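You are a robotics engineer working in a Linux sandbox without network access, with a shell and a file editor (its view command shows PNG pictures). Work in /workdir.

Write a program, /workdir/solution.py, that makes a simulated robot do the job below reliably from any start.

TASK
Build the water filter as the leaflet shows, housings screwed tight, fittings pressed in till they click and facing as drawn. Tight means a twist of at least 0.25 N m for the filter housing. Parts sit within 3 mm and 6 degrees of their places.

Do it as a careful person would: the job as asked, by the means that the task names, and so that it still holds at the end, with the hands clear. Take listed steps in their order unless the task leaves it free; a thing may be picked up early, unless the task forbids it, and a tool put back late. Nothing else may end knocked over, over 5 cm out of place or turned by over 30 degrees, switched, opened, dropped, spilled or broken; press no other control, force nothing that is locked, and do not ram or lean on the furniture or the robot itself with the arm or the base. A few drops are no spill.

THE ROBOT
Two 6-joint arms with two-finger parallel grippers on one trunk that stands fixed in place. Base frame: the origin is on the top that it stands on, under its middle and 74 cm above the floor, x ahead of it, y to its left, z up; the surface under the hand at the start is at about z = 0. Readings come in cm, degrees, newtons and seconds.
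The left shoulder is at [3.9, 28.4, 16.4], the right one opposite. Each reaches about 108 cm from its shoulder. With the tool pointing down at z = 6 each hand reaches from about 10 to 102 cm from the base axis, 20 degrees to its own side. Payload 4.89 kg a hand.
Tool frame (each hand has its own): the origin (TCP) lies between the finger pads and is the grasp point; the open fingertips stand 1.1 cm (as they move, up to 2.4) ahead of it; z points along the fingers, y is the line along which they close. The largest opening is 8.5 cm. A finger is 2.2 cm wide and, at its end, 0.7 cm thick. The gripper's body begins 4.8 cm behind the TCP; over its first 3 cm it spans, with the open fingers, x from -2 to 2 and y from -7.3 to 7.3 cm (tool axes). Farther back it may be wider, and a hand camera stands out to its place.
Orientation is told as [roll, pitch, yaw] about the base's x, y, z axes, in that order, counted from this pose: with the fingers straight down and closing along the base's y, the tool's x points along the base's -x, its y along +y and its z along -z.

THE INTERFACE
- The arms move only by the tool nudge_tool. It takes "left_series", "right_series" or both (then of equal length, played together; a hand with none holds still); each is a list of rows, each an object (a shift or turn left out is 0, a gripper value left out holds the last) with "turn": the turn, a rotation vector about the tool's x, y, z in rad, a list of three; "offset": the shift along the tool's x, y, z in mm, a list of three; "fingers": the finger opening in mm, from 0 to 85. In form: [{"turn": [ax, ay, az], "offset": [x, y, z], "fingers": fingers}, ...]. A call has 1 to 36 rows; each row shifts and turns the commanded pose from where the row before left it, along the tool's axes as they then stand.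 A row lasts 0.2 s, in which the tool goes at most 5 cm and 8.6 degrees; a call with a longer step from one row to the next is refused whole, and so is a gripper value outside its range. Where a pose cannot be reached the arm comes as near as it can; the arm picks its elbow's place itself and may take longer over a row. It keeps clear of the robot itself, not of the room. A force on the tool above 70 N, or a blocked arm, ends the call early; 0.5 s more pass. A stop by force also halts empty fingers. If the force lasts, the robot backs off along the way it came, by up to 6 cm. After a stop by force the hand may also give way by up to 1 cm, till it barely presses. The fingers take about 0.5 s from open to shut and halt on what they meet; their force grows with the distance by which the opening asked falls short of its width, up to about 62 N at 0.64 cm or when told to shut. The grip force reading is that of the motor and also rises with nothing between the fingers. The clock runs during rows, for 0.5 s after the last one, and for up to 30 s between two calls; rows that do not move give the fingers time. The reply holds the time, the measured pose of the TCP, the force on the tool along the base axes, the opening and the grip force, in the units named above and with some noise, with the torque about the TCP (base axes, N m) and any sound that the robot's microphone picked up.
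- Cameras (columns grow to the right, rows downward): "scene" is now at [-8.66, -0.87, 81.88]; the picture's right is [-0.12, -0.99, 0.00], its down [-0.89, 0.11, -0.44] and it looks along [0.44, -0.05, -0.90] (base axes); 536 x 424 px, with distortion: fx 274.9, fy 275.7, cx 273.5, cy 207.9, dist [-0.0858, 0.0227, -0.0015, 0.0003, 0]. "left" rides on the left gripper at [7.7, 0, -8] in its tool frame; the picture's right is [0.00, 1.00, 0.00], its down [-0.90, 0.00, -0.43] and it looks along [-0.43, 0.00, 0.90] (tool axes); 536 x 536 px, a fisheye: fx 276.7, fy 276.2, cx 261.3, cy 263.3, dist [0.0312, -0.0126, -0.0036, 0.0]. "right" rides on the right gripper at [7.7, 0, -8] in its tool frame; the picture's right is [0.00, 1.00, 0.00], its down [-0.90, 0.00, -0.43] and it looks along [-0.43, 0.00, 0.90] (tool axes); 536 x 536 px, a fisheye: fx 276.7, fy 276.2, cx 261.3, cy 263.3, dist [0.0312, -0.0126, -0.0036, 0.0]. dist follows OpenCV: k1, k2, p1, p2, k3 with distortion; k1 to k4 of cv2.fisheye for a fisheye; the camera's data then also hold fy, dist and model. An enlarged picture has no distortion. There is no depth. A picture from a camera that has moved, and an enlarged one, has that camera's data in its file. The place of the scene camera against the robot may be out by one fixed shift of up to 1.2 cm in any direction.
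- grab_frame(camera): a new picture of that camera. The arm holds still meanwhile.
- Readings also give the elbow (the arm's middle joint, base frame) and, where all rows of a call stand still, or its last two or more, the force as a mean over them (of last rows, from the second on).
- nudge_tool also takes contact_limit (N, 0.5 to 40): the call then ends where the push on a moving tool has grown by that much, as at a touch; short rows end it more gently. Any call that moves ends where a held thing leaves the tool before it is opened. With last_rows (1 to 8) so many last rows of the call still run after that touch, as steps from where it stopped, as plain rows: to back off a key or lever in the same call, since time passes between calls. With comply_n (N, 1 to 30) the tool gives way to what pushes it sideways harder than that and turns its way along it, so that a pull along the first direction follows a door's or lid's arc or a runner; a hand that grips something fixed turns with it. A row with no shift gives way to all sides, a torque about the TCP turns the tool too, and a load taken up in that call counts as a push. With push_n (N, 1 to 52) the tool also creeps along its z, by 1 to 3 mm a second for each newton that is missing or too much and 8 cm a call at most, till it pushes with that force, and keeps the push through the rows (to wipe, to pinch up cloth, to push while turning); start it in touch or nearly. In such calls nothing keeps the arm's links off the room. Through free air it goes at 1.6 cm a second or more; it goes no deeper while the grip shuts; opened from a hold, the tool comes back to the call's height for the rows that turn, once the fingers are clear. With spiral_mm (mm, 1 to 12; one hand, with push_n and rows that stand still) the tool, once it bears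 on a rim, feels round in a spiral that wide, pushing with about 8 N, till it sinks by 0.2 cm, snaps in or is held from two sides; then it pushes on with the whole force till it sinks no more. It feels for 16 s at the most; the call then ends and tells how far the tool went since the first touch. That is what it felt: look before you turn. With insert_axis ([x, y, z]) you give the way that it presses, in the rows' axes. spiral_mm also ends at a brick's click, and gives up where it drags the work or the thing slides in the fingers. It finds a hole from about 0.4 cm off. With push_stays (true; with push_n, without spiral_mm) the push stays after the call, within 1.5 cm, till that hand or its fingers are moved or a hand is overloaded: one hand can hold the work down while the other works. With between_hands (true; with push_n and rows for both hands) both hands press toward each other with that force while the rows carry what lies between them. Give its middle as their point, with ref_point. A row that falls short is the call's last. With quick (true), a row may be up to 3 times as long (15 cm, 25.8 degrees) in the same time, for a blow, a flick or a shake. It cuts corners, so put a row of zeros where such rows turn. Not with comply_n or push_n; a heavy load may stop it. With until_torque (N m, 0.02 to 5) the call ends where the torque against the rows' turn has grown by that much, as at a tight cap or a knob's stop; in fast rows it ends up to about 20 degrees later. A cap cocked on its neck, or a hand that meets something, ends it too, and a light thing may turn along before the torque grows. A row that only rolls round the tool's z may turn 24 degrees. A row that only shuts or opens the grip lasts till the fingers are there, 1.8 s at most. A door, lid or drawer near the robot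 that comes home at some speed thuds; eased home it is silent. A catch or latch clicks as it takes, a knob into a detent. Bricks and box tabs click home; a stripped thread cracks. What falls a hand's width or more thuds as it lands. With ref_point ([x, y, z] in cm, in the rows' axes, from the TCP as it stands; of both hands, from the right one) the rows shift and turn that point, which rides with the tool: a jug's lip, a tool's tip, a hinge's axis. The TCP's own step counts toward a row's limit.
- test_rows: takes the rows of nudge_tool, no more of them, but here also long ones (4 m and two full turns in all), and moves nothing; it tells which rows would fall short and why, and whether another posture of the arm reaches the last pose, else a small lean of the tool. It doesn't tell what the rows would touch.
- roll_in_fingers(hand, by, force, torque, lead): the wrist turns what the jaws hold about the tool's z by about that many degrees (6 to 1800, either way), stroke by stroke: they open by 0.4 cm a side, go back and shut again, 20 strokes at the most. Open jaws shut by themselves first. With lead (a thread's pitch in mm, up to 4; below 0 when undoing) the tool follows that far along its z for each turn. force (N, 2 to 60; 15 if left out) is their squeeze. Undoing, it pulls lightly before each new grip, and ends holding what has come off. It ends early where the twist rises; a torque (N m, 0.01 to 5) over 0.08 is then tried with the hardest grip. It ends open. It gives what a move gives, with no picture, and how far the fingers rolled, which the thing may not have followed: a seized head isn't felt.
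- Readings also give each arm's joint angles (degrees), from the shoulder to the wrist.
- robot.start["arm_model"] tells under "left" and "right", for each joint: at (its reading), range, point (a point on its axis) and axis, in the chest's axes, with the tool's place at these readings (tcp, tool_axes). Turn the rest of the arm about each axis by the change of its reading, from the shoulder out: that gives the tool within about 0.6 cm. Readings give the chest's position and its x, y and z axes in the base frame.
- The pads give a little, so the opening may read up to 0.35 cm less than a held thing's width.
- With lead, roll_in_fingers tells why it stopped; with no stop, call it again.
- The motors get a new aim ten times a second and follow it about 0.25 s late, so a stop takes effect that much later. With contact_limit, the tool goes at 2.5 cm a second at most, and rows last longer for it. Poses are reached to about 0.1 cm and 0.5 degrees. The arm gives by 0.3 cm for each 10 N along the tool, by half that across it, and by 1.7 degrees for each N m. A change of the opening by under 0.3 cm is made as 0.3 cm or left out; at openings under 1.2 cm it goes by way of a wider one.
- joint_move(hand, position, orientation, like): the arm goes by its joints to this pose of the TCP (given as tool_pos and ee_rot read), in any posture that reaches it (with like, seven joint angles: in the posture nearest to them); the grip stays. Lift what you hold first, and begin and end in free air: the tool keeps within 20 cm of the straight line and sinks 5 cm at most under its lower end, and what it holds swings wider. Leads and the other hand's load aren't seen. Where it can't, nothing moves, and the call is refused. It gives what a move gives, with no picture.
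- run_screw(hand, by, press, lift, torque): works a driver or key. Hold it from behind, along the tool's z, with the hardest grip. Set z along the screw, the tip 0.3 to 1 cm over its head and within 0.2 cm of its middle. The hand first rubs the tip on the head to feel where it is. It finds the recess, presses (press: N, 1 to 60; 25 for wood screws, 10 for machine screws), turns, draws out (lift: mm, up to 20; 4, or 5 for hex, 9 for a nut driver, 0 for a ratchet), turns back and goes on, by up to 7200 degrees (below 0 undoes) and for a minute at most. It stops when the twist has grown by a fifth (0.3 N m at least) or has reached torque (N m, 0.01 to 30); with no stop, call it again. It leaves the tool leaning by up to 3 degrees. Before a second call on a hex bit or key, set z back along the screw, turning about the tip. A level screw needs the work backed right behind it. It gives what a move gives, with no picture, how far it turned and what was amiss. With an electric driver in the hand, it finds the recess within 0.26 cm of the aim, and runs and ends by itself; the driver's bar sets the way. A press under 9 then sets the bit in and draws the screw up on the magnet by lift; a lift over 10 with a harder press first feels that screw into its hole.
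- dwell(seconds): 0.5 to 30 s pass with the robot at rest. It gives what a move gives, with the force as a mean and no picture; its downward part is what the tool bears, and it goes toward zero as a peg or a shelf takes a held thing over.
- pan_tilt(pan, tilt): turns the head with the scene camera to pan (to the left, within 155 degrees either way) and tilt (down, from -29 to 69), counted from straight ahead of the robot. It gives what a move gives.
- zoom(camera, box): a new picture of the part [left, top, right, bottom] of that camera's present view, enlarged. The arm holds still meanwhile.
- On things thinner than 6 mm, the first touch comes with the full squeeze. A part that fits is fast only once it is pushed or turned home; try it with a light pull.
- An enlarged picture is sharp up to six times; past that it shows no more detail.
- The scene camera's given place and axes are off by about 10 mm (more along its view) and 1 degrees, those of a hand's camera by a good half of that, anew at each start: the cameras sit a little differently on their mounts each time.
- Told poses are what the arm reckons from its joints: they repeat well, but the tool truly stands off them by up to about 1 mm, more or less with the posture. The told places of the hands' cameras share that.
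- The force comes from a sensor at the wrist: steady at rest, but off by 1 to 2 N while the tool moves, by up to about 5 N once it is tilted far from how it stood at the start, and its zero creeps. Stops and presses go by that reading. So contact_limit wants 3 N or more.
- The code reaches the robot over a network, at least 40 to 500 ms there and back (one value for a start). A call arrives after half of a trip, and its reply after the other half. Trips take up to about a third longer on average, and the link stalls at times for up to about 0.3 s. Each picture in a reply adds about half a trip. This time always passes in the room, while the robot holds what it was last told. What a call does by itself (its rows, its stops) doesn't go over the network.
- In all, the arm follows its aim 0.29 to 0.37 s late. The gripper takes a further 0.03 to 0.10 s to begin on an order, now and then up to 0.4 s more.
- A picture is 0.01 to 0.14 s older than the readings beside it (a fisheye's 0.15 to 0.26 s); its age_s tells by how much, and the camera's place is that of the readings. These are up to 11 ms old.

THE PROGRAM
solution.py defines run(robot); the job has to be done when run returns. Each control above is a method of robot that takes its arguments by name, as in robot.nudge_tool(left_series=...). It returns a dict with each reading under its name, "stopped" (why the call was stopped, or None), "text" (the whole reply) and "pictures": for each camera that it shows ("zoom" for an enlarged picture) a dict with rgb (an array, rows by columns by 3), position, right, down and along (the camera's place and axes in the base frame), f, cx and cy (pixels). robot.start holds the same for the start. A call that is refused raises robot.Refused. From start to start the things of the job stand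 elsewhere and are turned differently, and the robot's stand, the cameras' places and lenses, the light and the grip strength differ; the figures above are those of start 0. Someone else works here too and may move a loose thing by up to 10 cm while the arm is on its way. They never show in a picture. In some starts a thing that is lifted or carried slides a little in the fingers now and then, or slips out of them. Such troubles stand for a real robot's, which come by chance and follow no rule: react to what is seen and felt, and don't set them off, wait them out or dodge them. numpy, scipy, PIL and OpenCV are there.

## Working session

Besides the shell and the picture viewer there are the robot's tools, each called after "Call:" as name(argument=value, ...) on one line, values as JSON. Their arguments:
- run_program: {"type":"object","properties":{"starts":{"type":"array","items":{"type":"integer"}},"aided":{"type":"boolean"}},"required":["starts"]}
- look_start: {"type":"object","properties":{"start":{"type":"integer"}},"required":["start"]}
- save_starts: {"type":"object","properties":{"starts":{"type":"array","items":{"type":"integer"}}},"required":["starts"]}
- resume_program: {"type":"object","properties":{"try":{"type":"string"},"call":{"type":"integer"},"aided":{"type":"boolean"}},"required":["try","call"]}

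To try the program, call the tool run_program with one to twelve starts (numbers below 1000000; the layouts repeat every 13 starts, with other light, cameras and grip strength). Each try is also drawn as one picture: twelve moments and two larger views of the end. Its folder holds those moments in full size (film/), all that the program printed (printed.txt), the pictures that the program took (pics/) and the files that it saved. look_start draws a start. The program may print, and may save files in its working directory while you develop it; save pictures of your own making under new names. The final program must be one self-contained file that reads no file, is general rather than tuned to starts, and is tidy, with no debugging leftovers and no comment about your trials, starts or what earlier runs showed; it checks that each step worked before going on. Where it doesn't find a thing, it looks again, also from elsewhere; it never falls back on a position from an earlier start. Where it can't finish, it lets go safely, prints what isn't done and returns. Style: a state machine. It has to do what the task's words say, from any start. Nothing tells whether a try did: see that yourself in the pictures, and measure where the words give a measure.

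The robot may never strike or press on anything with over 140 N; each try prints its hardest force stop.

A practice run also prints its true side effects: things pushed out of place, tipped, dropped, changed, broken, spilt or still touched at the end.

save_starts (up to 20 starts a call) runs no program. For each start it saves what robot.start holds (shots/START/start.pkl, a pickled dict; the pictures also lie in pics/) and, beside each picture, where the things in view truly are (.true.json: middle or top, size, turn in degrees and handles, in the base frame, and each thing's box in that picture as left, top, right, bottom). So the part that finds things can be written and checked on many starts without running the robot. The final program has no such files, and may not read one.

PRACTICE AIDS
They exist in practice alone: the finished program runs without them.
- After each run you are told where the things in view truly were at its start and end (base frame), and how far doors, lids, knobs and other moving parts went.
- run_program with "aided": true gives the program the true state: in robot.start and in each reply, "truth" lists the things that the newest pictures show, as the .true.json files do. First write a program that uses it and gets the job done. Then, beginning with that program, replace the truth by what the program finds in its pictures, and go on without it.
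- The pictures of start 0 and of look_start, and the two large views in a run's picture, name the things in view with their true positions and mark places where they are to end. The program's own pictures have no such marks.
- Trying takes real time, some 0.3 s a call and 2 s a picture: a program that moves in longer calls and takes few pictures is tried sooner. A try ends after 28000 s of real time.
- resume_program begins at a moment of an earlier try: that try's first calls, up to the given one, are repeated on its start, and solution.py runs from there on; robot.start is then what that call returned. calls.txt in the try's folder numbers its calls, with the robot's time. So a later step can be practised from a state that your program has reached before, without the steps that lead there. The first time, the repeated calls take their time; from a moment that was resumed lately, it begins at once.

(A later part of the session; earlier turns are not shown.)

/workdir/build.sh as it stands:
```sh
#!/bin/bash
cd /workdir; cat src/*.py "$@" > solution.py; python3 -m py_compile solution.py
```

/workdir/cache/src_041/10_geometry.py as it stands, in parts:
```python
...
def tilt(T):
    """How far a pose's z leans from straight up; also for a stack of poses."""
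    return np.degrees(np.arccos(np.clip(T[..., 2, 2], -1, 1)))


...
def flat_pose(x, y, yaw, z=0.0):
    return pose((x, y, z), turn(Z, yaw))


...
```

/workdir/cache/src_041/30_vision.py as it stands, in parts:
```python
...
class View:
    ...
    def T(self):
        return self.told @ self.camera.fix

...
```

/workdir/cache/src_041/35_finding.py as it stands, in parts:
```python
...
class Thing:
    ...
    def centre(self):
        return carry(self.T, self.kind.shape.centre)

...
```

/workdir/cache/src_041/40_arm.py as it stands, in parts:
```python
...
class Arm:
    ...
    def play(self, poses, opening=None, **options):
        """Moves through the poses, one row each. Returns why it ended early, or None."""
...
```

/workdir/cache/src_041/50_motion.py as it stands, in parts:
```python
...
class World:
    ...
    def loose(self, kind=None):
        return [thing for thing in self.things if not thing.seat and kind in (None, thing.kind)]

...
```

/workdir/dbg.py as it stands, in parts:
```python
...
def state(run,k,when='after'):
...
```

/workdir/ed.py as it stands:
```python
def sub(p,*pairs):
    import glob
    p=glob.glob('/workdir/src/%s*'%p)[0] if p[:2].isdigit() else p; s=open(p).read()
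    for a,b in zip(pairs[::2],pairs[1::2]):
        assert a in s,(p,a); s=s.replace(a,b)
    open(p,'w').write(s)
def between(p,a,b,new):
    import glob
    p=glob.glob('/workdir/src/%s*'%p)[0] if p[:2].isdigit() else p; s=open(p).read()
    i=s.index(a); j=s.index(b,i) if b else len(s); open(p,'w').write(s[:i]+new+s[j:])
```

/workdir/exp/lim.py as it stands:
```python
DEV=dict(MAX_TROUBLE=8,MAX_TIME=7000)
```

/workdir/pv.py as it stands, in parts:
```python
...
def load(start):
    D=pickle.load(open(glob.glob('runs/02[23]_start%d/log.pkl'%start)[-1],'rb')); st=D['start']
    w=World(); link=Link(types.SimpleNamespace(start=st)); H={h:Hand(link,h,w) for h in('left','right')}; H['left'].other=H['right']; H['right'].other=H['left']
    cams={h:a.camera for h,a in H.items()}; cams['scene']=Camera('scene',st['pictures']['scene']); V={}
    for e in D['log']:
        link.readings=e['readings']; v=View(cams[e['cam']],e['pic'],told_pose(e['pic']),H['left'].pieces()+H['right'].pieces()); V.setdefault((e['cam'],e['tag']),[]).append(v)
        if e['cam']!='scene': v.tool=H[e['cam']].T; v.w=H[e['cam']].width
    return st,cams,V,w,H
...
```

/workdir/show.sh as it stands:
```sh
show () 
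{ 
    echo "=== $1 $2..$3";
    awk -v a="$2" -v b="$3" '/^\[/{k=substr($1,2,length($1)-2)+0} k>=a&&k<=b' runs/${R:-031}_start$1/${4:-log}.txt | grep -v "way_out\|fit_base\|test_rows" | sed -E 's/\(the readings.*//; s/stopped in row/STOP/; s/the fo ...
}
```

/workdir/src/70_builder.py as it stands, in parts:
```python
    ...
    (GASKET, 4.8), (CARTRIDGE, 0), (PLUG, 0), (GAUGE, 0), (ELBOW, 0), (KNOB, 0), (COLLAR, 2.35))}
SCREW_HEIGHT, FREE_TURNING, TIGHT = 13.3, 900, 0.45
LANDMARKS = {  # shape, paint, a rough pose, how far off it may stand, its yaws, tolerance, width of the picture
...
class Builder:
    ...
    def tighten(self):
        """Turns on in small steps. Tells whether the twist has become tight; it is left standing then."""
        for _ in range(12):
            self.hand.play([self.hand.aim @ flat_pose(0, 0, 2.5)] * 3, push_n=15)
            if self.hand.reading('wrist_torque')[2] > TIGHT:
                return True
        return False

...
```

```bash
cd /workdir; grep -h -B9 "tighten True" runs/041_start*/detail.txt | grep -B8 -A1 -E ", (1\.[0-9]+|0\.9[0-9]*)\]  $" | sed -E 's/\(the readings.*//; s/stopped in row/STOP/' | cut -c1-230; grep -l crack runs/*/log.txt; cat src/40_arm.py
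```

```text
   #566 nudge r n1  f46.0 -> [21.97, 10.36, 12.87] [0.2, -0.2, -135.9] w5.31 g45 F[2.0, -1.8, 0.4] M[0.77, 1.06, -0.05]  
   #567 nudge r n36 {'push_n': 12, 'until_torque': 0.15} f -> [21.94, 10.26, 12.79] [0.2, -0.2, 131.0] w5.31 g45 F[1.3, 1.8, -0.3] M[0.15, -0.3, -0.29] STOP 29 (right hand): the torque grew by the amount asked; the commanded pose 
   #568 nudge r n1  f65.0 -> [21.93, 10.25, 12.79] [0.2, -0.2, 131.7] w6.57 g0 F[0.9, 0.0, 0.0] M[0.0, 0.13, -0.02]  
   #569 nudge r n1  f -> [21.95, 10.35, 13.28] [0.2, -0.2, 131.7] w6.57 g0 F[0.5, 0.7, 0.1] M[-0.09, 0.08, -0.02]  
   #570 nudge r n5  f -> [21.96, 10.36, 13.28] [0.0, 0.1, -135.7] w6.57 g0 F[-0.1, 0.1, -0.4] M[-0.02, -0.01, -0.03]  
   #571 nudge r n1  f46.0 -> [21.96, 10.35, 13.31] [0.0, 0.1, -135.7] w5.40 g45 F[0.4, -0.5, -0.5] M[0.05, 0.04, -0.04]  
   #572 nudge r n3 {'push_n': 15} f -> [21.98, 10.38, 13.3] [0.3, 0.2, -137.5] w5.37 g44 F[-1.7, -4.6, 17.1] M[-0.15, 0.05, 0.35]  
   #573 nudge r n3 {'push_n': 15} f -> [21.98, 10.37, 13.28] [0.2, 0.1, -139.8] w5.37 g44 F[-2.9, -3.3, 15.0] M[-0.58, -0.51, 0.39]  
   #574 nudge r n3 {'push_n': 15} f -> [22.0, 10.38, 13.27] [0.2, 0.1, -141.8] w5.37 g44 F[-1.0, -3.2, 13.9] M[-0.09, 0.08, 1.12]  
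      tighten True turned 1082 
--
   #713 nudge r n1  f -> [36.51, 1.43, 12.88] [-0.3, -0.2, -124.8] w6.48 g0 F[0.8, 0.1, 0.2] M[-0.01, 0.11, -0.02]  
   #714 nudge r n15  f -> [36.5, 1.42, 12.84] [0.2, -0.2, -154.6] w6.48 g0 F[0.8, 0.7, -0.1] M[-0.09, 0.13, 0.0]  
   #715 nudge r n1  f46.0 -> [36.48, 1.42, 12.86] [0.2, -0.2, -154.7] w5.40 g45 F[0.5, 1.9, -0.2] M[-0.6, -0.22, -0.01]  
   #716 nudge r n36 {'push_n': 12, 'until_torque': 0.15} f -> [36.44, 1.3, 12.8] [0.3, -0.1, 111.5] w5.31 g43 F[0.1, -2.3, 2.5] M[0.18, 0.53, -0.32] STOP 29 (right hand): the torque grew by the amount asked; the commanded pose is 
   #717 nudge r n1  f65.0 -> [36.43, 1.31, 12.8] [0.3, 0.0, 111.6] w6.57 g0 F[0.6, 0.4, 0.2] M[-0.05, 0.11, -0.01]  
   #718 nudge r n1  f -> [36.49, 1.46, 13.28] [-0.2, -0.2, 112.9] w6.57 g0 F[0.6, -0.1, -0.6] M[0.02, 0.1, -0.02]  
   #719 nudge r n5  f -> [36.49, 1.48, 13.29] [-0.2, -0.1, -154.7] w6.57 g0 F[0.6, 0.9, 0.0] M[-0.13, 0.09, -0.01]  
   #720 nudge r n1  f46.0 -> [36.53, 1.44, 13.31] [-0.1, -0.1, -154.9] w5.40 g45 F[-0.9, -2.5, 2.0] M[-0.86, -0.48, -0.41]  
   #721 nudge r n3 {'push_n': 15} f -> [36.6, 1.49, 13.27] [0.2, 0.2, -156.2] w5.37 g44 F[1.7, -3.4, 15.8] M[0.02, 0.37, 0.97]  
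      tighten True turned 1084 
--
   #583 nudge r n1  f46.0 -> [28.07, -1.38, 12.92] [-0.2, 0.0, -150.3] w5.37 g46 F[0.2, 1.9, 2.7] M[0.45, 0.39, 0.01]  
   #584 nudge r n36 {'push_n': 12, 'until_torque': 0.15} f -> [28.04, -1.43, 12.84] [-0.2, 0.0, 116.4] w5.37 g47 F[0.6, 3.5, -0.3] M[-0.21, -0.5, -0.34] STOP 29 (right hand): the torque grew by the amount asked; the commanded pose
   #585 nudge r n1  f65.0 -> [28.04, -1.43, 12.83] [-0.2, 0.0, 117.3] w6.56 g0 F[-0.1, 0.2, -0.1] M[-0.05, 0.0, 0.04]  
   #586 nudge r n1  f -> [28.17, -1.41, 13.32] [-0.2, 0.0, 117.3] w6.56 g0 F[-0.3, 0.0, -0.3] M[-0.02, -0.03, 0.04]  
   #587 nudge r n5  f -> [28.17, -1.41, 13.31] [-0.1, -0.1, -150.3] w6.56 g0 F[-0.3, 0.0, -0.2] M[-0.01, -0.03, 0.04]  
   #588 nudge r n1  f46.0 -> [28.14, -1.37, 13.34] [-0.2, -0.1, -150.3] w5.32 g47 F[0.4, -1.8, 0.4] M[0.47, 0.3, -0.19]  
   #589 nudge r n3 {'push_n': 15} f -> [28.14, -1.37, 13.32] [0.0, -0.1, -152.1] w5.32 g47 F[-3.3, -4.5, 16.6] M[-0.05, -0.04, 0.13]  
   #590 nudge r n3 {'push_n': 15} f -> [28.14, -1.37, 13.31] [0.1, 0.0, -154.0] w5.32 g47 F[-3.3, -3.7, 13.8] M[-0.18, -0.32, 0.31]  
   #591 nudge r n3 {'push_n': 15} f -> [28.16, -1.36, 13.3] [0.1, 0.1, -155.5] w5.32 g47 F[-1.9, -4.3, 14.5] M[-0.2, 0.07, 1.25]  
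      tighten True turned 1083 
# ------------------------------------------------------------------------------------ the arms

DOWN = np.diag([-1.0, 1.0, -1.0])
PAD_LENGTH, PAD_HALF_WIDTH, WIDEST = 3.75, 1.1, 8.5
ROW_SHIFT, ROW_TURN, ROWS_PER_CALL, FINEST_STEP = 4.6, 8.2, 36, 0.1


def fingertip(opening):
    """How far the fingertips stand ahead of the TCP."""
    return np.sqrt(5.715 ** 2 - (opening / 2 - 0.535) ** 2) - 3.265


def pad_marks(opening):
    """The lines of the finger pads that show sharply to the hand's own camera."""
    lines = np.array([[(1.1, 0.145, -3.6), (1.1, 0.145, -0.4)], [(1.1, 0.655, -3.4), (1.1, 0.655, -0.5)],
                      [(-1.1, 0, -3.5), (-1.1, 0, -0.5)], [(1.1, 0.1, -0.3), (1.1, 0.6, -0.3)],
                      [(1.1, 0.2, -3.69), (1.1, 0.6, -3.69)]]) + (0, opening / 2, fingertip(opening))
    return Shape(lines=np.vstack([lines, lines * (1, -1, 1)]), step=0.06)


class Gripper:
    """The gripper at one opening: as a shape that hides things, and as balls that may not touch any."""

    _known = {}

    @classmethod
    def at(cls, opening):
        opening = round(float(np.clip(opening, 0, WIDEST)) * 20) / 20
        if opening not in cls._known:
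            cls._known[opening] = cls(opening)
        return cls._known[opening]

    def __init__(self, opening):
        y, tip = opening / 2, fingertip(opening)
        knuckle, pivot = np.array([0, y + 0.8, tip - 4.5]), np.array([0, 1.3, -8.0])
        elbow = np.array([0, y + 2.75, tip - 5.25])
        crank = np.array([0, np.interp(opening, (0, 4, 8.5), (5.8, 6.3, 6.6)), -6.5 - 0.29 * opening])
        pad = [(x, y + dy, tip - dz, 0) for x in (-1.1, -0.37, 0.37, 1.1) for dy in (0, 0.7)
               for dz in (0, 0.55, 1.2, 2.0, 2.9, PAD_LENGTH)]
        finger = [(x, y + 1.35, tip - dz, 0) for x in (-0.8, 0, 0.8) for dz in (0.75, 1.5, 2.4, 3.3)]
        for start, end, count, spread in ((knuckle, pivot, 6, (-1.3, 0, 1.3)), (knuckle, elbow, 3, (-0.7, 0.7)),
                                          (elbow, crank, 5, (-0.6, 0.6))):
            for k, centre in enumerate(np.linspace(start, end, count)):
                finger += [np.r_[centre + X * x * (0.65 if k == 0 else 1), 0.65] for x in spread]
        finger += [(0, 1, -6.4, 1.6), (0, 2.4, -8.5, 2.1), (-3.9, 0.8, -9.9, 1.7), (-3.9, 0.8, -11.3, 1.7),
                   (8.2, 0.9, -10.2, 1.95), (2.3, 1.6, -11.7, 1.3), (-2.3, 1.6, -11.7, 1.3)]
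        half = np.vstack([pad, finger])
        self.balls = np.vstack([half, half * (1, -1, 1, 1), [(5.3, 0, -12, 1)],
                                [(0, 0, z, 4) for z in (-13.5, -16, -19, -22)]])
        self.hull = self.balls[(self.balls[:, 3] > 1) | (np.arange(len(self.balls)) % 3 == 0)]
        self.on_pad = np.zeros(len(self.balls), bool)
        self.on_pad[:len(pad)] = self.on_pad[len(half):len(half) + len(pad)] = True
        boxes = [box((-1.15, s * y, tip - PAD_LENGTH - 0.5), (1.15, s * (y + 1.4), tip)) for s in (-1, 1)]
        boxes.append(box((-2, -2.6, -11), (2, 2.6, -4.8)))
        tubes = [tube((a + X * x) * (1, s, 1), (b + X * x) * (1, s, 1), 0.75) for s in (-1, 1)
                 for a, b, x in ((knuckle, pivot, 1.25), (knuckle, pivot, 0), (knuckle, elbow, 0.7), (elbow, crank, 0.6))]
        self.shape = Shape(tubes, boxes)


class Trouble(Exception):
    """A step did not go as planned."""


class Link:
    """The line to the robot. It keeps the newest readings and notes when a click is heard."""

    def __init__(self, robot):
        self.robot, self.readings, self.clicked = robot, robot.start, False

    def call(self, tool, **arguments):
        try:
            reply = getattr(self.robot, tool)(**arguments)
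        except self.robot.Refused as refusal:
            raise Trouble(f'{tool} was refused: {refusal}') from refusal
        if 'left_tool_pos' in reply:
            self.readings = reply
        self.clicked |= any(sound in str(reply.get('heard')) for sound in ('snap', 'click'))
        return reply


class Arm:
    """One arm: its readings, its kinematics, and moves along given poses."""

    def __init__(self, link, side):
        self.link, self.side = link, side
        start = link.robot.start
        model, self.real = start['arm_model'][side], [0, 1, 3, 4, 5, 6]
        chest = pose(start['chest position'], np.array(start['chest axes']).T)
        self.points = carry(chest, model['point'])[self.real]
        self.axes = unit(np.array(model['axis'])[self.real] @ chest[:3, :3].T)
        self.zero, self.limits = np.array(model['at'])[self.real], np.array(model['range'])[self.real] + (5, -5)
        self.home = chest @ pose(model['tcp'], Rotation.from_matrix(np.array(model['tool_axes']).T).as_matrix())
        p, a = self.points, self.axes
        self.wrist = p[5] + a[5] * ((p[4] - p[5]) @ a[5])
        self.roll_sense = np.sign(a[5] @ self.home[:3, 2])
        self.outward = 1 if side == 'left' else -1
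        self.aim = self.T
        self.camera = Camera(side, start['pictures'][side])
        self.mount = inverse(self.T) @ told_pose(start['pictures'][side])

    def reading(self, name):
        return np.array(self.link.readings[f'{self.side}_{name}'], float)

    @property
    def T(self):
        return pose(self.reading('tool_pos'), Rotation.from_euler('xyz', self.reading('ee_rot'), True).as_matrix() @ DOWN)

    @property
    def q(self):
        return self.reading('joint angles')[self.real]

    @property
    def width(self):
        return float(self.reading('grip_width'))

    def joints(self, T, margin=0.0):
        """The joint angles for a tool pose in the arm's usual posture; None if it can't be taken."""
        p, a = self.points, self.axes
        G = T @ inverse(self.home)
        wrist = carry(G, self.wrist)
        out, offset = (wrist - p[0]) * (1, 1, 0), (self.wrist - p[0]) @ a[1]
        if np.linalg.norm(out) < abs(offset) + 3:
            return None
        lean = np.degrees(np.arccos(offset / np.linalg.norm(out)))
        t0 = angle_about(a[0], a[1], out) - lean * np.sign(angle_about(a[0], a[1], self.wrist - p[0]))
        back = turn(a[0], -t0)
        wrist, R = p[0] + back @ (wrist - p[0]), back @ G[:3, :3]
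        hinge = cross(a[1], R @ a[5])
        if np.linalg.norm(hinge) < 0.25:
            return None
        bend = angle_about(a[1], a[4], unit(hinge) * np.sign(a[4] @ cross(a[1], a[5])))
        level = turn(a[1], bend)
        t4 = angle_about(a[4], a[5], level.T @ R @ a[5])
        t5 = angle_about(a[5], a[4], turn(a[4], -t4) @ level.T @ R @ a[4])
        upper, fore, span = (v - a[1] * (v @ a[1]) for v in
                             (p[2] - p[1], p[3] - p[2], wrist + level @ (p[3] - self.wrist) - p[1]))
        cos = (span @ span - upper @ upper - fore @ fore) / (2 * np.linalg.norm(upper) * np.linalg.norm(fore))
        if abs(cos) > 0.97:
            return None
        rest = angle_about(a[1], upper, fore)
        fold = np.sign(rest) * np.degrees(np.arccos(cos)) - rest
        t1 = angle_about(a[1], upper + turn(a[1], fold) @ fore, span)
        q = self.zero + [t0, t1, fold * np.sign(a[2] @ a[1]), (bend - t1 - fold) * np.sign(a[3] @ a[1]), t4, t5]
        middle = self.limits.mean(axis=1)
        q = middle + wrap(q - middle)
        return q if ((q > self.limits[:, 0] + margin) & (q < self.limits[:, 1] - margin)).all() else None

    def bones(self, q):
        """The links as (start, end, radius), from the foot to the wrist."""
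        p, frames, G = self.points, [], np.eye(4)
        for point, axis, degrees in zip(p, self.axes, q - self.zero):
            G = G @ pivoted(np.eye(4), turn(axis, degrees), point)
            frames.append(G)
        shoulder, elbow, forearm, hinge, wrist = (carry(frames[k], v) for k, v in
                                                  ((0, p[1]), (1, p[2]), (2, p[3]), (3, p[4]), (4, self.wrist)))
        upper = carry(frames[1], p[2] + self.axes[1] * ((p[1] - p[2]) @ self.axes[1]))
        return [(p[0] * (1, 1, 0), p[0], 7.0), (p[0], shoulder, 7.0), (shoulder, upper, 6.0), (upper, elbow, 6.5),
                (elbow, forearm, 4.6), (forearm + 2.6 * unit(forearm - hinge), hinge, 4.6),
                (hinge + 1.5 * unit(hinge - wrist), wrist, 4.6)]

    def links(self, q):
        return Shape([tube(a - r * unit(b - a), b + r * unit(b - a), r) for a, b, r in self.bones(q)]), np.eye(4)

    def pieces(self):
        """The arm and its gripper as they now stand, as (shape, pose)."""
        return [self.links(self.q), (Gripper.at(self.width).shape, self.T)]

    def rolled(self, T, last_joint):
        """T turned about the tool's z so that the last joint stands at that angle."""
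        q = self.joints(T, -11)
        return None if q is None else T @ flat_pose(0, 0, (last_joint - q[5]) * self.roll_sense)

    def line(self, A, B, fineness=1):
        """Closely spaced poses on the straight way from A to B, on which the last joint stays within its range."""
        qa, qb = self.joints(A, -11), self.joints(B, -11)
        if qa is None or qb is None:
            return None
        lean = turn_vector(swing(A[:3, 2], B[:3, 2]))
        n = fineness * int(1 + max(np.linalg.norm(B[:3, 3] - A[:3, 3]) / 1.5, np.linalg.norm(lean) / 2.5, abs(qb[5] - qa[5]) / 2.5))
        poses = []
        for s in np.arange(1, n) / n:
            R = Rotation.from_rotvec(lean * s, True).as_matrix() @ A[:3, :3]
            poses.append(self.rolled(pose(A[:3, 3] + s * (B[:3, 3] - A[:3, 3]), R), qa[5] + s * (qb[5] - qa[5])))
            if poses[-1] is None:
                return None
        if max(turn_between(*pair) for pair in zip([A] + poses, poses + [B])) > ROW_TURN:
            return self.line(A, B, 2 * fineness) if fineness < 4 else None
        return poses + [B]

    def rows(self, poses, opening=None):
        rows, last = [], self.aim
        for T in poses:
            step = inverse(last) @ T
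            rows.append({'offset': (10 * step[:3, 3]).tolist(), 'turn': np.radians(turn_vector(step[:3, :3])).tolist()})
            if opening is not None:
                rows[-1]['fingers'] = 10 * float(np.clip(opening, 0, WIDEST))
            last = T
        return rows

    def play(self, poses, opening=None, **options):
        """Moves through the poses, one row each. Returns why it ended early, or None."""
        for k in range(0, len(poses), ROWS_PER_CALL):
            batch = poses[k:k + ROWS_PER_CALL]
            reply = self.link.call('nudge_tool', **{self.side + '_series': self.rows(batch, opening)}, **options)
            stopped = reply['stopped'] or ('out of reach' if 'out of reach' in reply['text'] else None)
            self.aim = self.T if stopped or 'push_n' in options else batch[-1]
            if stopped:
                return stopped
        return None

    def straight(self, T, stride=2.5, rest=0, **options):
        """A short straight move, followed by `rest` rows of standing still."""
        A = self.aim
        spin = turn_vector(A[:3, :3].T @ T[:3, :3])
        n = int(max(np.linalg.norm(T[:3, 3] - A[:3, 3]) / stride, np.linalg.norm(spin) / ROW_TURN)) + 1
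        poses = [pose(A[:3, 3] + s * (T[:3, 3] - A[:3, 3]), A[:3, :3] @ Rotation.from_rotvec(spin * s, True).as_matrix())
                 for s in np.arange(1, n + 1) / n]
        return self.play(poses + [T] * rest, **options)

    def feel(self, T, force, stride=0.5):
        """Moves straight towards T until the tool meets that force. Returns how far from T it ended."""
        self.straight(T, stride, contact_limit=force)
        return np.linalg.norm(self.T[:3, 3] - T[:3, 3])

    def settle(self, T, point=(0, 0, 0)):
        """Moves to a pose close by in free air, and makes up for what is left over at a point of the tool."""
        for _ in range(3):
            now = self.T
            miss = carry(T, point) - carry(now, point)
            rough = turn_between(now, T) > 0.7
            if not rough and np.abs(miss).max() < 0.62 * FINEST_STEP:
                break
            self.aim = now
            if self.straight(T if rough else shifted(now, np.round(miss / FINEST_STEP) * FINEST_STEP), rest=1):
                raise Trouble('the hand met something while taking aim')
        self.aim = T

    def spin(self, degrees, step, **options):
        """Rolls the tool about its own axis. Returns why it ended early, or None."""
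        angles = np.linspace(0, degrees, 2 + int(abs(degrees) / step))[1:]
        for k in range(0, len(angles), ROWS_PER_CALL):
            start = self.aim @ flat_pose(0, 0, -angles[k - 1] if k else 0)
            stopped = self.play([start @ flat_pose(0, 0, a) for a in angles[k:k + ROWS_PER_CALL]], **options)
            if stopped:
                return stopped
        return None

    def fingers(self, opening):
        self.play([self.aim], opening)


def bone_balls(bones):
    return np.vstack([np.c_[np.linspace(a, b, n), np.full(n, r)] for a, b, r in bones
                      for n in [2 + int(np.linalg.norm(b - a) / r + 0.01)]])


def bone_gap(balls, bones):
    """The least distance between balls and bones."""
    start, end, radius = (np.array(v) for v in zip(*bones))
    span, sight = end - start, balls[:, None, :3] - start
    part = np.clip((sight * span).sum(axis=2) / (span * span).sum(axis=1), 0, 1)
    return (np.linalg.norm(sight - part[..., None] * span, axis=2) - radius - balls[:, 3:]).min()


def paced(start, poses, strides):
    """Picks from closely spaced poses those that make rows of at most the given strides."""
    rows, last = [], start
    for T, ahead, stride in zip(poses, poses[1:], strides):
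        if np.linalg.norm((ahead - last)[:3, 3]) > stride or turn_between(last, ahead) > ROW_TURN:
            rows.append(T)
            last = T
    return rows + poses[-1:]
```

```bash
cd /workdir; python3 - <<'E'
from ed import *
sub('70','''        for _ in range(12):
            self.hand.play([self.hand.aim @ flat_pose(0, 0, 2.5)] * 3, push_n=15)''','''        for _ in range(20):
            self.hand.play([self.hand.aim @ flat_pose(0, 0, 1.5)] * 3, push_n=15)''')
sub('70','13.3, 900, 0.45','13.3, 900, 0.5')
E
./build.sh exp/dev.py exp/lim.py; export R=041; source show.sh; show 91 159 171 log 200; show 94 119 128 log 200; show 99 49 60 log 200
```

```text
=== 91 159..171
[159] sight #770 t1368 real1994 elbow
      follow_base True 0.84 [28.42 -3.13 -0.  ] t0.0 y160 | true [28.4, -3.1] y160.0 
[160] choose #776 t1376 real2001 elbow
[161] locate #776 t1376 real2001 elbow
      detect ['elbow'] any=(False,) 
      detect ['elbow'] any=(True,) (2.9s)
[162] seek #785 t1389 real2017 elbow
      detect ['elbow'] any=(False,)
          elbow 0.70 [ 33.4  -21.71   0.93] t89.8 y-86 | true [35.5, -22.5, 1.4] t90 y94.0 err [ 0.07 -0.09 -0.4 ] (5.0s)
      detect [] any=(True,) 
[163] seek #794 t1406 real2035 elbow
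[164] choose #794 t1406 real2035 elbow
[165] locate #794 t1406 real2035 elbow
      detect ['elbow'] any=(False,)
          elbow 0.70 [ 33.4  -21.71   1.  ] t89.9 y-86 | true [35.5, -22.5, 1.4] t90 y94.0 err [ 0.07 -0.08 -0.26] 
[166] pick #803 t1422 real2049 elbow
      first_move elbow n485 6.49 right w4.20 gcost0.50 lean8 open5.8 -> table lean5 (3.5s)
      fit in pick moved [-0.01  0.01 -0.  ] [ 0.   0.  -0.2] agree 0.73 vis 1.00 0.64 | true [35.5, -22.5, 1.4] t90 y94.0 err [ 0.06 -0.06 -0.26]
      measure_grip 0.57 d[-0.02 -0.01  0.02] r[-0.1  0.1  0.4] w4.19 at [ 33.38 -21.7    4.2 ] t90.0 y-86 | true [35.5, -22.5, 4.6] t90 y94.0 err [ 0.05 -0.08 -0.25] 
[167] bring #814 t1448 real2074 elbow
      first_move elbow n446 5.81 right w4.20 gcost0.00 lean8 open4.2 -> table lean5 (3.0s)
      measure_grip 0.72 d[ 0.04  0.   -0.14] r[ -0.1 -12.7   0.3] w4.19 at [ 49.89 -13.65   2.7 ] t89.9 y-150 | true [50.0, -16.0, 2.7] t90 y30.0 err [0.05 0.01 0.14] 
[168] align #818 t1460 real2089 elbow
  !!! TROUBLE the part met something on its way down
[169] recover #822 t1467 real2096 elbow
      measure_grip 0.78 d[ 0.05  0.   -0.11] r[ -0.1 -13.6   0.2] w4.19 at [ 50.65 -13.78   6.67] t89.9 y-150 | true [50.8, -16.1, 6.4] t90 y30.0 err [ 0.   -0.01  0.19] 
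[170] bring #825 t1471 real2100 elbow
      first_move elbow n561 6.21 right w4.20 gcost0.00 lean18 open4.2 -> table lean19 (4.1s)
      measure_grip 0.77 d[ 0.06 -0.   -0.1 ] r[ -0.  -13.9   0.2] w4.19 at [40.72  7.95  2.53] t90.1 y-120 | true [41.9, 6.0, 2.3] t90 y60.0 err [ 0.11 -0.    0.14] 
[171] align #829 t1482 real2115 elbow
=== 94 119..128
[119] sight #550 t802 real1351 housing at the black dot
      follow_base True 0.84 [25.45 -2.18  0.  ] t0.0 y-147 | true [25.4, -2.2] y-147.0 
[120] choose #556 t807 real1357 housing at the black dot
      first_move housing n6 2.47 right w5.30 gcost0.00 lean41 open6.9 -> housing at the black dot lean52 
      first_move housing n0 None 
[121] locate #556 t807 real1357 housing at the black dot
      detect ['housing'] any=(False,) 
      detect ['housing'] any=(True,) 
[122] seek #565 t818 real1369 housing at the black dot
      detect ['housing'] any=(False,) (3.8s)
      detect ['housing'] any=(True,) (5.8s)
[123] seek #574 t830 real1391 housing at the black dot
      detect ['housing'] any=(False,) (3.7s)
      detect ['housing'] any=(True,) (5.3s)
[124] seek #583 t849 real1418 housing at the black dot
      detect ['housing'] any=(False,) (3.9s)
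      detect ['housing'] any=(True,) (6.0s)
[125] seek #592 t866 real1442 housing at the black dot
      detect ['housing'] any=(False,) (3.6s)
      detect ['housing'] any=(True,) (6.8s)
[126] seek #601 t886 real1467 housing at the black dot
      detect ['housing'] any=(False,)
          housing 0.75 [  5.34 -61.43   2.67] t90.2 y109 | true [7.8, -65.8, 2.7] t90 y30.0 err [ 0.03  0.03 -0.05] (3.8s)
      detect [] any=(True,) 
[127] seek #610 t908 real1485 housing at the black dot
[128] choose #610 t908 real1485 housing at the black dot
      first_move housing n343 3.40 right w5.30 gcost0.43 lean42 open6.9 -> housing at the black dot lean60 
      first_move housing n311 None 
=== 99 49..60
[49] choose #249 t399 real840 black cartridge at the black dot
[50] locate #249 t399 real840 black cartridge at the black dot
      detect ['black cartridge'] any=(False,)
          black cartridge 0.90 [47.66 16.6   1.66] t89.4 y103 | true [47.4, 20.8, 1.7] t90 y3.0 err [0.   0.04 0.  ] 
[51] pick #258 t409 real851 black cartridge at the black dot
      first_move black cartridge n3 2.44 left w3.30 gcost0.00 lean44 open4.9 -> black cartridge at the black dot lean45 
      fit in pick moved [0.02 0.04 0.  ] [-0.1 -0.   0.1] agree 0.88 vis 1.00 0.88 | true [47.4, 20.8, 1.7] t90 y3.0 err [0.02 0.08 0.01]
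      measure_grip 0.92 d[ 0.08 -0.    0.03] r[-0.1  0.6  0. ] w3.36 at [47.74 16.58  4.89] t89.9 y-87 | true [47.4, 20.8, 4.9] t90 y4.0 err [0.07 0.02 0.  ] 
[52] bring #267 t430 real867 black cartridge at the black dot
      first_move black cartridge n2 1.72 left w3.30 gcost0.00 lean135 open3.3 -> black cartridge at the black dot lean46 
      heard thud #269
  !!! TROUBLE the move ended early: STOP 5 (left hand): the held thing left the tool; the commanded pose is now the measured one
[53] recover #269 t432 real870 black cartridge at the black dot
[54] seek #272 t437 real873 black cartridge at the black dot
      detect ['black cartridge'] any=(False,)
          black cartridge 0.79 [45.85 25.3   1.63] t89.9 y86 | true [45.9, 21.0, 1.7] t90 y2.0 err [ 0.08  0.06 -0.07] 
      detect [] any=(True,) 
[55] seek #281 t447 real885 black cartridge at the black dot
[56] choose #281 t447 real885 black cartridge at the black dot
[57] locate #281 t447 real885 black cartridge at the black dot
      detect ['black cartridge'] any=(False,)
          black cartridge 0.84 [45.87 25.31  1.68] t89.9 y22 | true [45.9, 21.0, 1.7] t90 y2.0 err [ 0.1   0.06 -0.01] 
[58] pick #290 t461 real898 black cartridge at the black dot
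      first_move black cartridge n3 2.47 left w3.30 gcost0.00 lean45 open4.9 -> black cartridge at the black dot lean45 
      fit in pick moved [ 0.01 -0.03  0.  ] [-0. -0. -0.] agree 0.89 vis 1.00 0.89 | true [45.9, 21.0, 1.7] t90 y2.0 err [ 0.11  0.03 -0.01]
      measure_grip 0.91 d[0.03 0.   0.03] r[-0.2  0.3  0. ] w3.40 at [46.08 16.79  4.94] t90.3 y91 | true [45.9, 21.0, 4.9] t90 y1.0 err [0.08 0.03 0.02] 
[59] bring #301 t480 real914 black cartridge at the black dot
      first_move black cartridge n2 1.71 left w3.30 gcost0.00 lean136 open3.3 -> black cartridge at the black dot lean45 
      measure_grip 0.91 d[0.04 0.   0.06] r[-0.3  0.4  0.1] w3.40 at [31.44  5.18 13.11] t0.3 y-85 | true [31.4, 5.2, 17.4] t180 y16.0 err [ 0.04 -0.   -0.04] 
[60] align #305 t485 real921 black cartridge at the black dot
      measure_grip 0.78 d[0.01 0.01 0.03] r[-0.3 -0.2  0.1] w3.40 at [31.43  5.33  5.5 ] t0.3 y-85 | true [31.4, 5.3, 9.7] t180 y16.0 err [0.03 0.   0.05] 
      refit moved [ 0.03  0.03 -0.02] score 0.83 vis 0.63 
```

```bash
cd /workdir; cat > t58.py <<'E'
# trace of true positions of things by name through the pictures of a run
import sys,pickle,numpy as np
run,word=sys.argv[1],sys.argv[2]; S=pickle.load(open('runs/%s/states.pkl'%run,'rb')); last=None
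for k,s in enumerate(S):
    for p in s['pics']:
        tt=sorted((tuple(t['centre']),t.get('yaw'),t.get('tilt')) for t in p['readings'].get('truth') or [] if word in t['name'])
        if tt and not set(tt)<=set(last or []): print(k,s['name'],'#%d'%p['n'],'t%.0f'%p['readings']['time_s'],[t for t in tt if t not in (last or [])]); last=(last or [])+tt
E
python3 t58.py 041_start94 housing | head -30
```

```text
0 overview #2 t0 [((45.4, -24.2, 3.7), 169.0, 90), ((45.5, -34.4, 6.0), -93.0, 0), ((46.6, -46.2, 3.7), -71.0, 90)]
111 pick #501 t701 [((8.6, -65.7, 2.7), -153.0, 90), ((45.4, -24.2, 3.7), 153.0, 90), ((45.5, -34.4, 9.2), -93.0, 0)]
112 bring #504 t706 [((7.8, -65.8, 2.7), 30.0, 90), ((32.6, 2.5, 19.7), -89.0, 0)]
113 align #509 t715 [((32.4, 2.6, 10.4), -89.0, 0)]
116 inspect #514 t722 [((32.5, 2.5, 9.6), -89.0, 0)]
119 sight #553 t804 [((32.5, 2.5, 8.7), -95.0, 0)]
130 pick #629 t944 [((45.5, -24.3, 6.8), -85.0, 90)]
131 bring #632 t951 [((25.4, -2.1, 20.2), -86.0, 0)]
132 align #635 t956 [((25.5, -2.1, 10.5), -86.0, 0)]
135 inspect #640 t963 [((25.4, -2.2, 9.6), -86.0, 0)]
138 sight #679 t1046 [((25.4, -2.3, 8.7), -91.0, 0), ((32.5, 2.4, 8.7), -95.0, 0)]
141 pick #701 t1085 [((7.8, -65.8, 5.9), 29.0, 90)]
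142 bring #705 t1099 [((39.9, -9.9, 4.0), 145.0, 88)]
147 locate #713 t1108 [((40.0, -10.0, 2.7), 150.0, 90)]
148 pick #728 t1136 [((39.9, -10.0, 5.9), 150.0, 90)]
149 bring #732 t1149 [((18.3, -7.0, 20.1), 37.0, 0)]
150 align #735 t1154 [((18.3, -6.9, 10.5), 37.0, 0)]
153 inspect #741 t1162 [((18.3, -6.9, 9.6), 38.0, 0)]
156 sight #778 t1236 [((18.3, -6.9, 8.7), 32.0, 0), ((25.4, -2.2, 8.7), -91.0, 0)]
```

View /workdir/runs/041_start94/film.png

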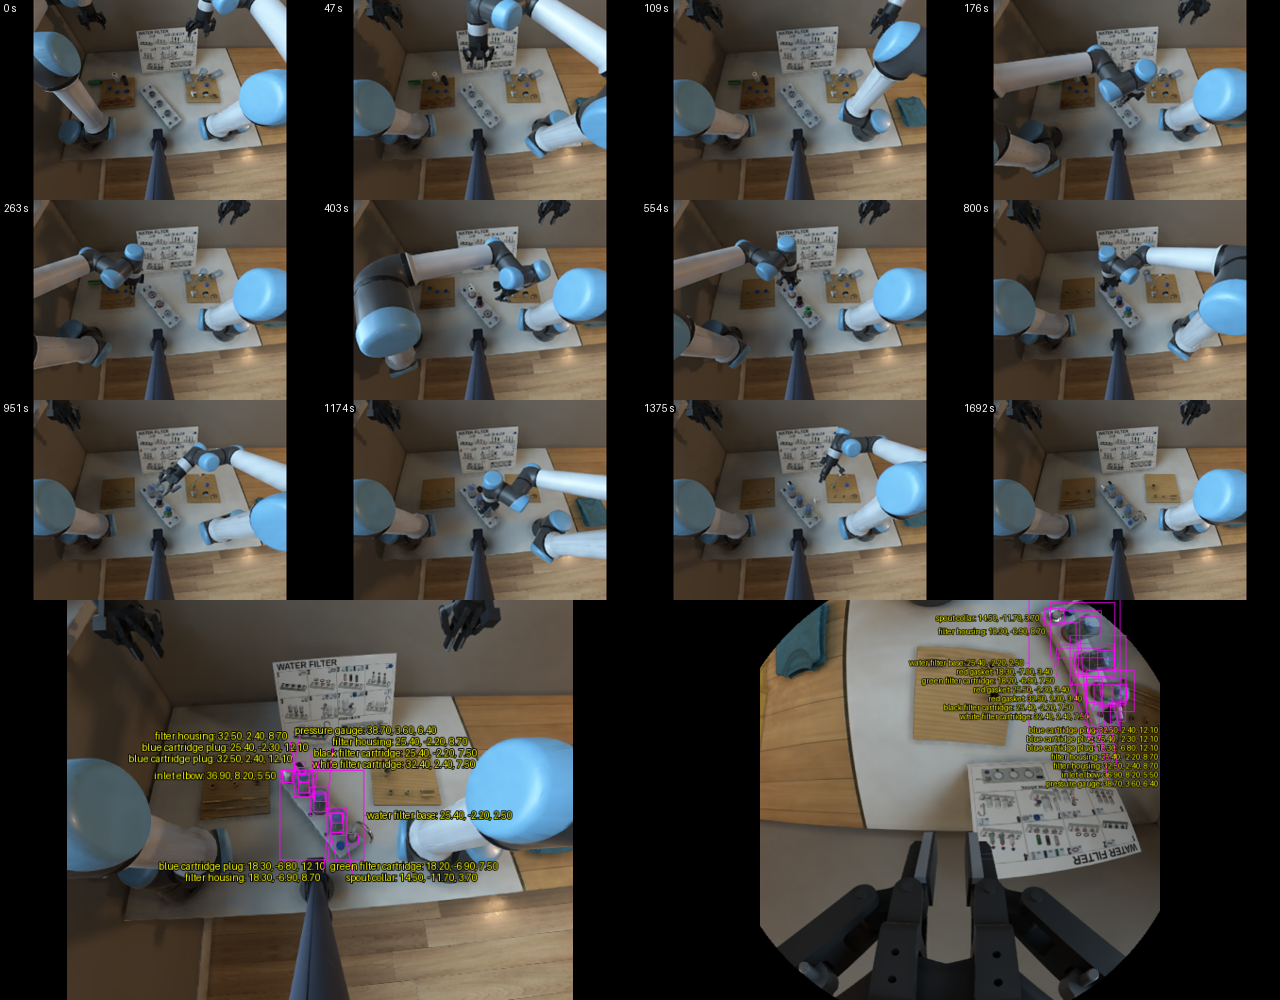

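```bash
cd /workdir; export R=041; source show.sh; show 94 109 111 detail 240; python3 dbg.py 041_start94 110 111; python3 - <<'E'
from dbg import *
b,V=state('041_start94',110)
for t in b.world.loose(): print(t.kind.name,t.centre.round(2),round(tilt(t.T)),round(t.score,2), t.T[:3,2].round(2))
print(b.world.boards['right'].round(2))
E
```

```text
=== 94 109..111
[109] choose #482 t674 real1172 housing at the white dot
      first_move housing n2 1.00 right w5.30 gcost0.00 lean0 open6.9 -> housing at the white dot lean0 
      first_move housing n0 None 
      first_move housing n0 None 
[110] locate #482 t674 real1172 housing at the white dot
   #484 nudge l n22  f -> [47.98, 36.06, 45.79] [-0.2, -0.1, -0.1] w2.32 g0 F[-0.6, 0.2, 0.0] M[-0.03, -0.09, 0.04]  
   #486 nudge r n8  f -> [51.48, -34.37, 21.59] [0.3, 12.0, 0.2] w4.08 g0 F[-0.5, -0.3, 0.4] M[0.04, -0.07, 0.03]  
   #487 zoom right [128, 68, 389, 329]
   #489 nudge r n7  f -> [43.12, -39.02, 21.84] [15.7, -18.0, 0.9] w4.08 g0 F[0.2, -0.4, 0.7] M[0.05, 0.06, 0.04]  
   #490 zoom right [130, 68, 391, 329]
      detect ['housing'] any=(False,)
          housing 0.70 [ 45.47 -34.39   1.  ] t0.0 y0 | true [45.5, -34.4, 6.0] t0 y-93.0 err [-0.03  0.01  0.  ] 
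[111] pick #490 t685 real1183 housing at the white dot
      first_move housing n2 1.03 right w5.30 gcost0.00 lean0 open6.9 -> housing at the white dot lean0 
   #491 nudge r n1  f69.0 -> [43.13, -39.02, 21.84] [15.7, -18.0, 0.9] w6.96 g0 F[0.5, -0.8, 0.6] M[0.11, 0.1, 0.06]  
   #493 nudge r n1  f -> [43.78, -37.74, 19.68] [11.4, -13.3, 2.2] w6.96 g0 F[0.1, -0.4, 0.7] M[0.02, 0.03, 0.03]  
   #494 nudge r n4 {'contact_limit': 12} f -> [45.45, -34.36, 13.88] [0.1, 0.0, 0.1] w6.96 g0 F[-0.4, 0.4, 0.4] M[-0.05, -0.07, 0.03]  
   #495 zoom right [130, 145, 383, 397]
      fit in pick moved [ 0.02 -0.04  0.  ] [ 0.1 -0.  -0. ] agree 0.71 vis 0.84 0.71 | true [45.5, -34.4, 6.0] t0 y-93.0 err [-0.02 -0.03  0.  ]
   #496 nudge r n2  f -> [45.45, -34.46, 13.9] [0.1, 0.0, 0.2] w6.96 g0 F[-0.6, -0.2, 0.3] M[0.02, -0.1, 0.04]  
   #497 nudge r n8 {'contact_limit': 6} f -> [45.49, -34.48, 10.12] [0.1, 0.0, 0.2] w6.96 g0 F[-0.5, 0.3, 0.8] M[-0.05, -0.09, 0.02]  
   #498 nudge r n2  f -> [45.48, -34.48, 10.03] [0.1, 0.0, 0.2] w6.96 g0 F[0.0, 0.2, 0.5] M[-0.04, 0.0, 0.03]  
   #499 nudge r n1  f45.5 -> [45.48, -34.48, 10.04] [0.1, 0.0, 0.2] w5.41 g49 F[0.0, -0.3, 0.7] M[0.05, 0.01, 0.05]  
   #500 nudge r n5  f -> [45.43, -34.46, 13.23] [0.1, 0.0, 0.2] w5.41 g49 F[-0.1, 0.1, -0.8] M[-0.02, -0.03, 0.04]  
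   #501 zoom right [111, 162, 401, 452]
      measure_grip 0.70 d[ 0.04 -0.01 -0.09] r[ 0.1 -0.4  0. ] w5.41 at [ 45.39 -34.46   4.28] t0.4 y0 | true [45.5, -34.4, 9.2] t0 y-93.0 err [-0.15 -0.06  0.08] 
spout [ 37.44 -29.79   9.53] 0 0.81 [-0. -0.  1.]
gauge [ 29.93 -33.41   4.34] 0 0.85 [-0. -0.  1.]
collar [ 29.53 -40.95   2.27] 0 0.83 [-0.  0.  1.]
knob [ 39.07 -37.75   1.83] 0 0.76 [0. 0. 1.]
housing [ 45.47 -34.39   6.  ] 0 0.7 [-0.  0.  1.]
elbow [ 32.1  -26.54   1.86] 89 0.72 [ 1.   -0.03  0.01]
housing [ 46.52 -46.14   3.66] 90 0.71 [ 0.43 -0.9  -0.  ]
housing [ 45.44 -24.23   3.69] 89 0.71 [-0.99 -0.16  0.01]
[[  1.     0.06  -0.    37.8 ]
 [ -0.06   1.    -0.   -33.81]
 [  0.     0.     1.    -0.  ]
 [  0.     0.     0.     1.  ]]
```

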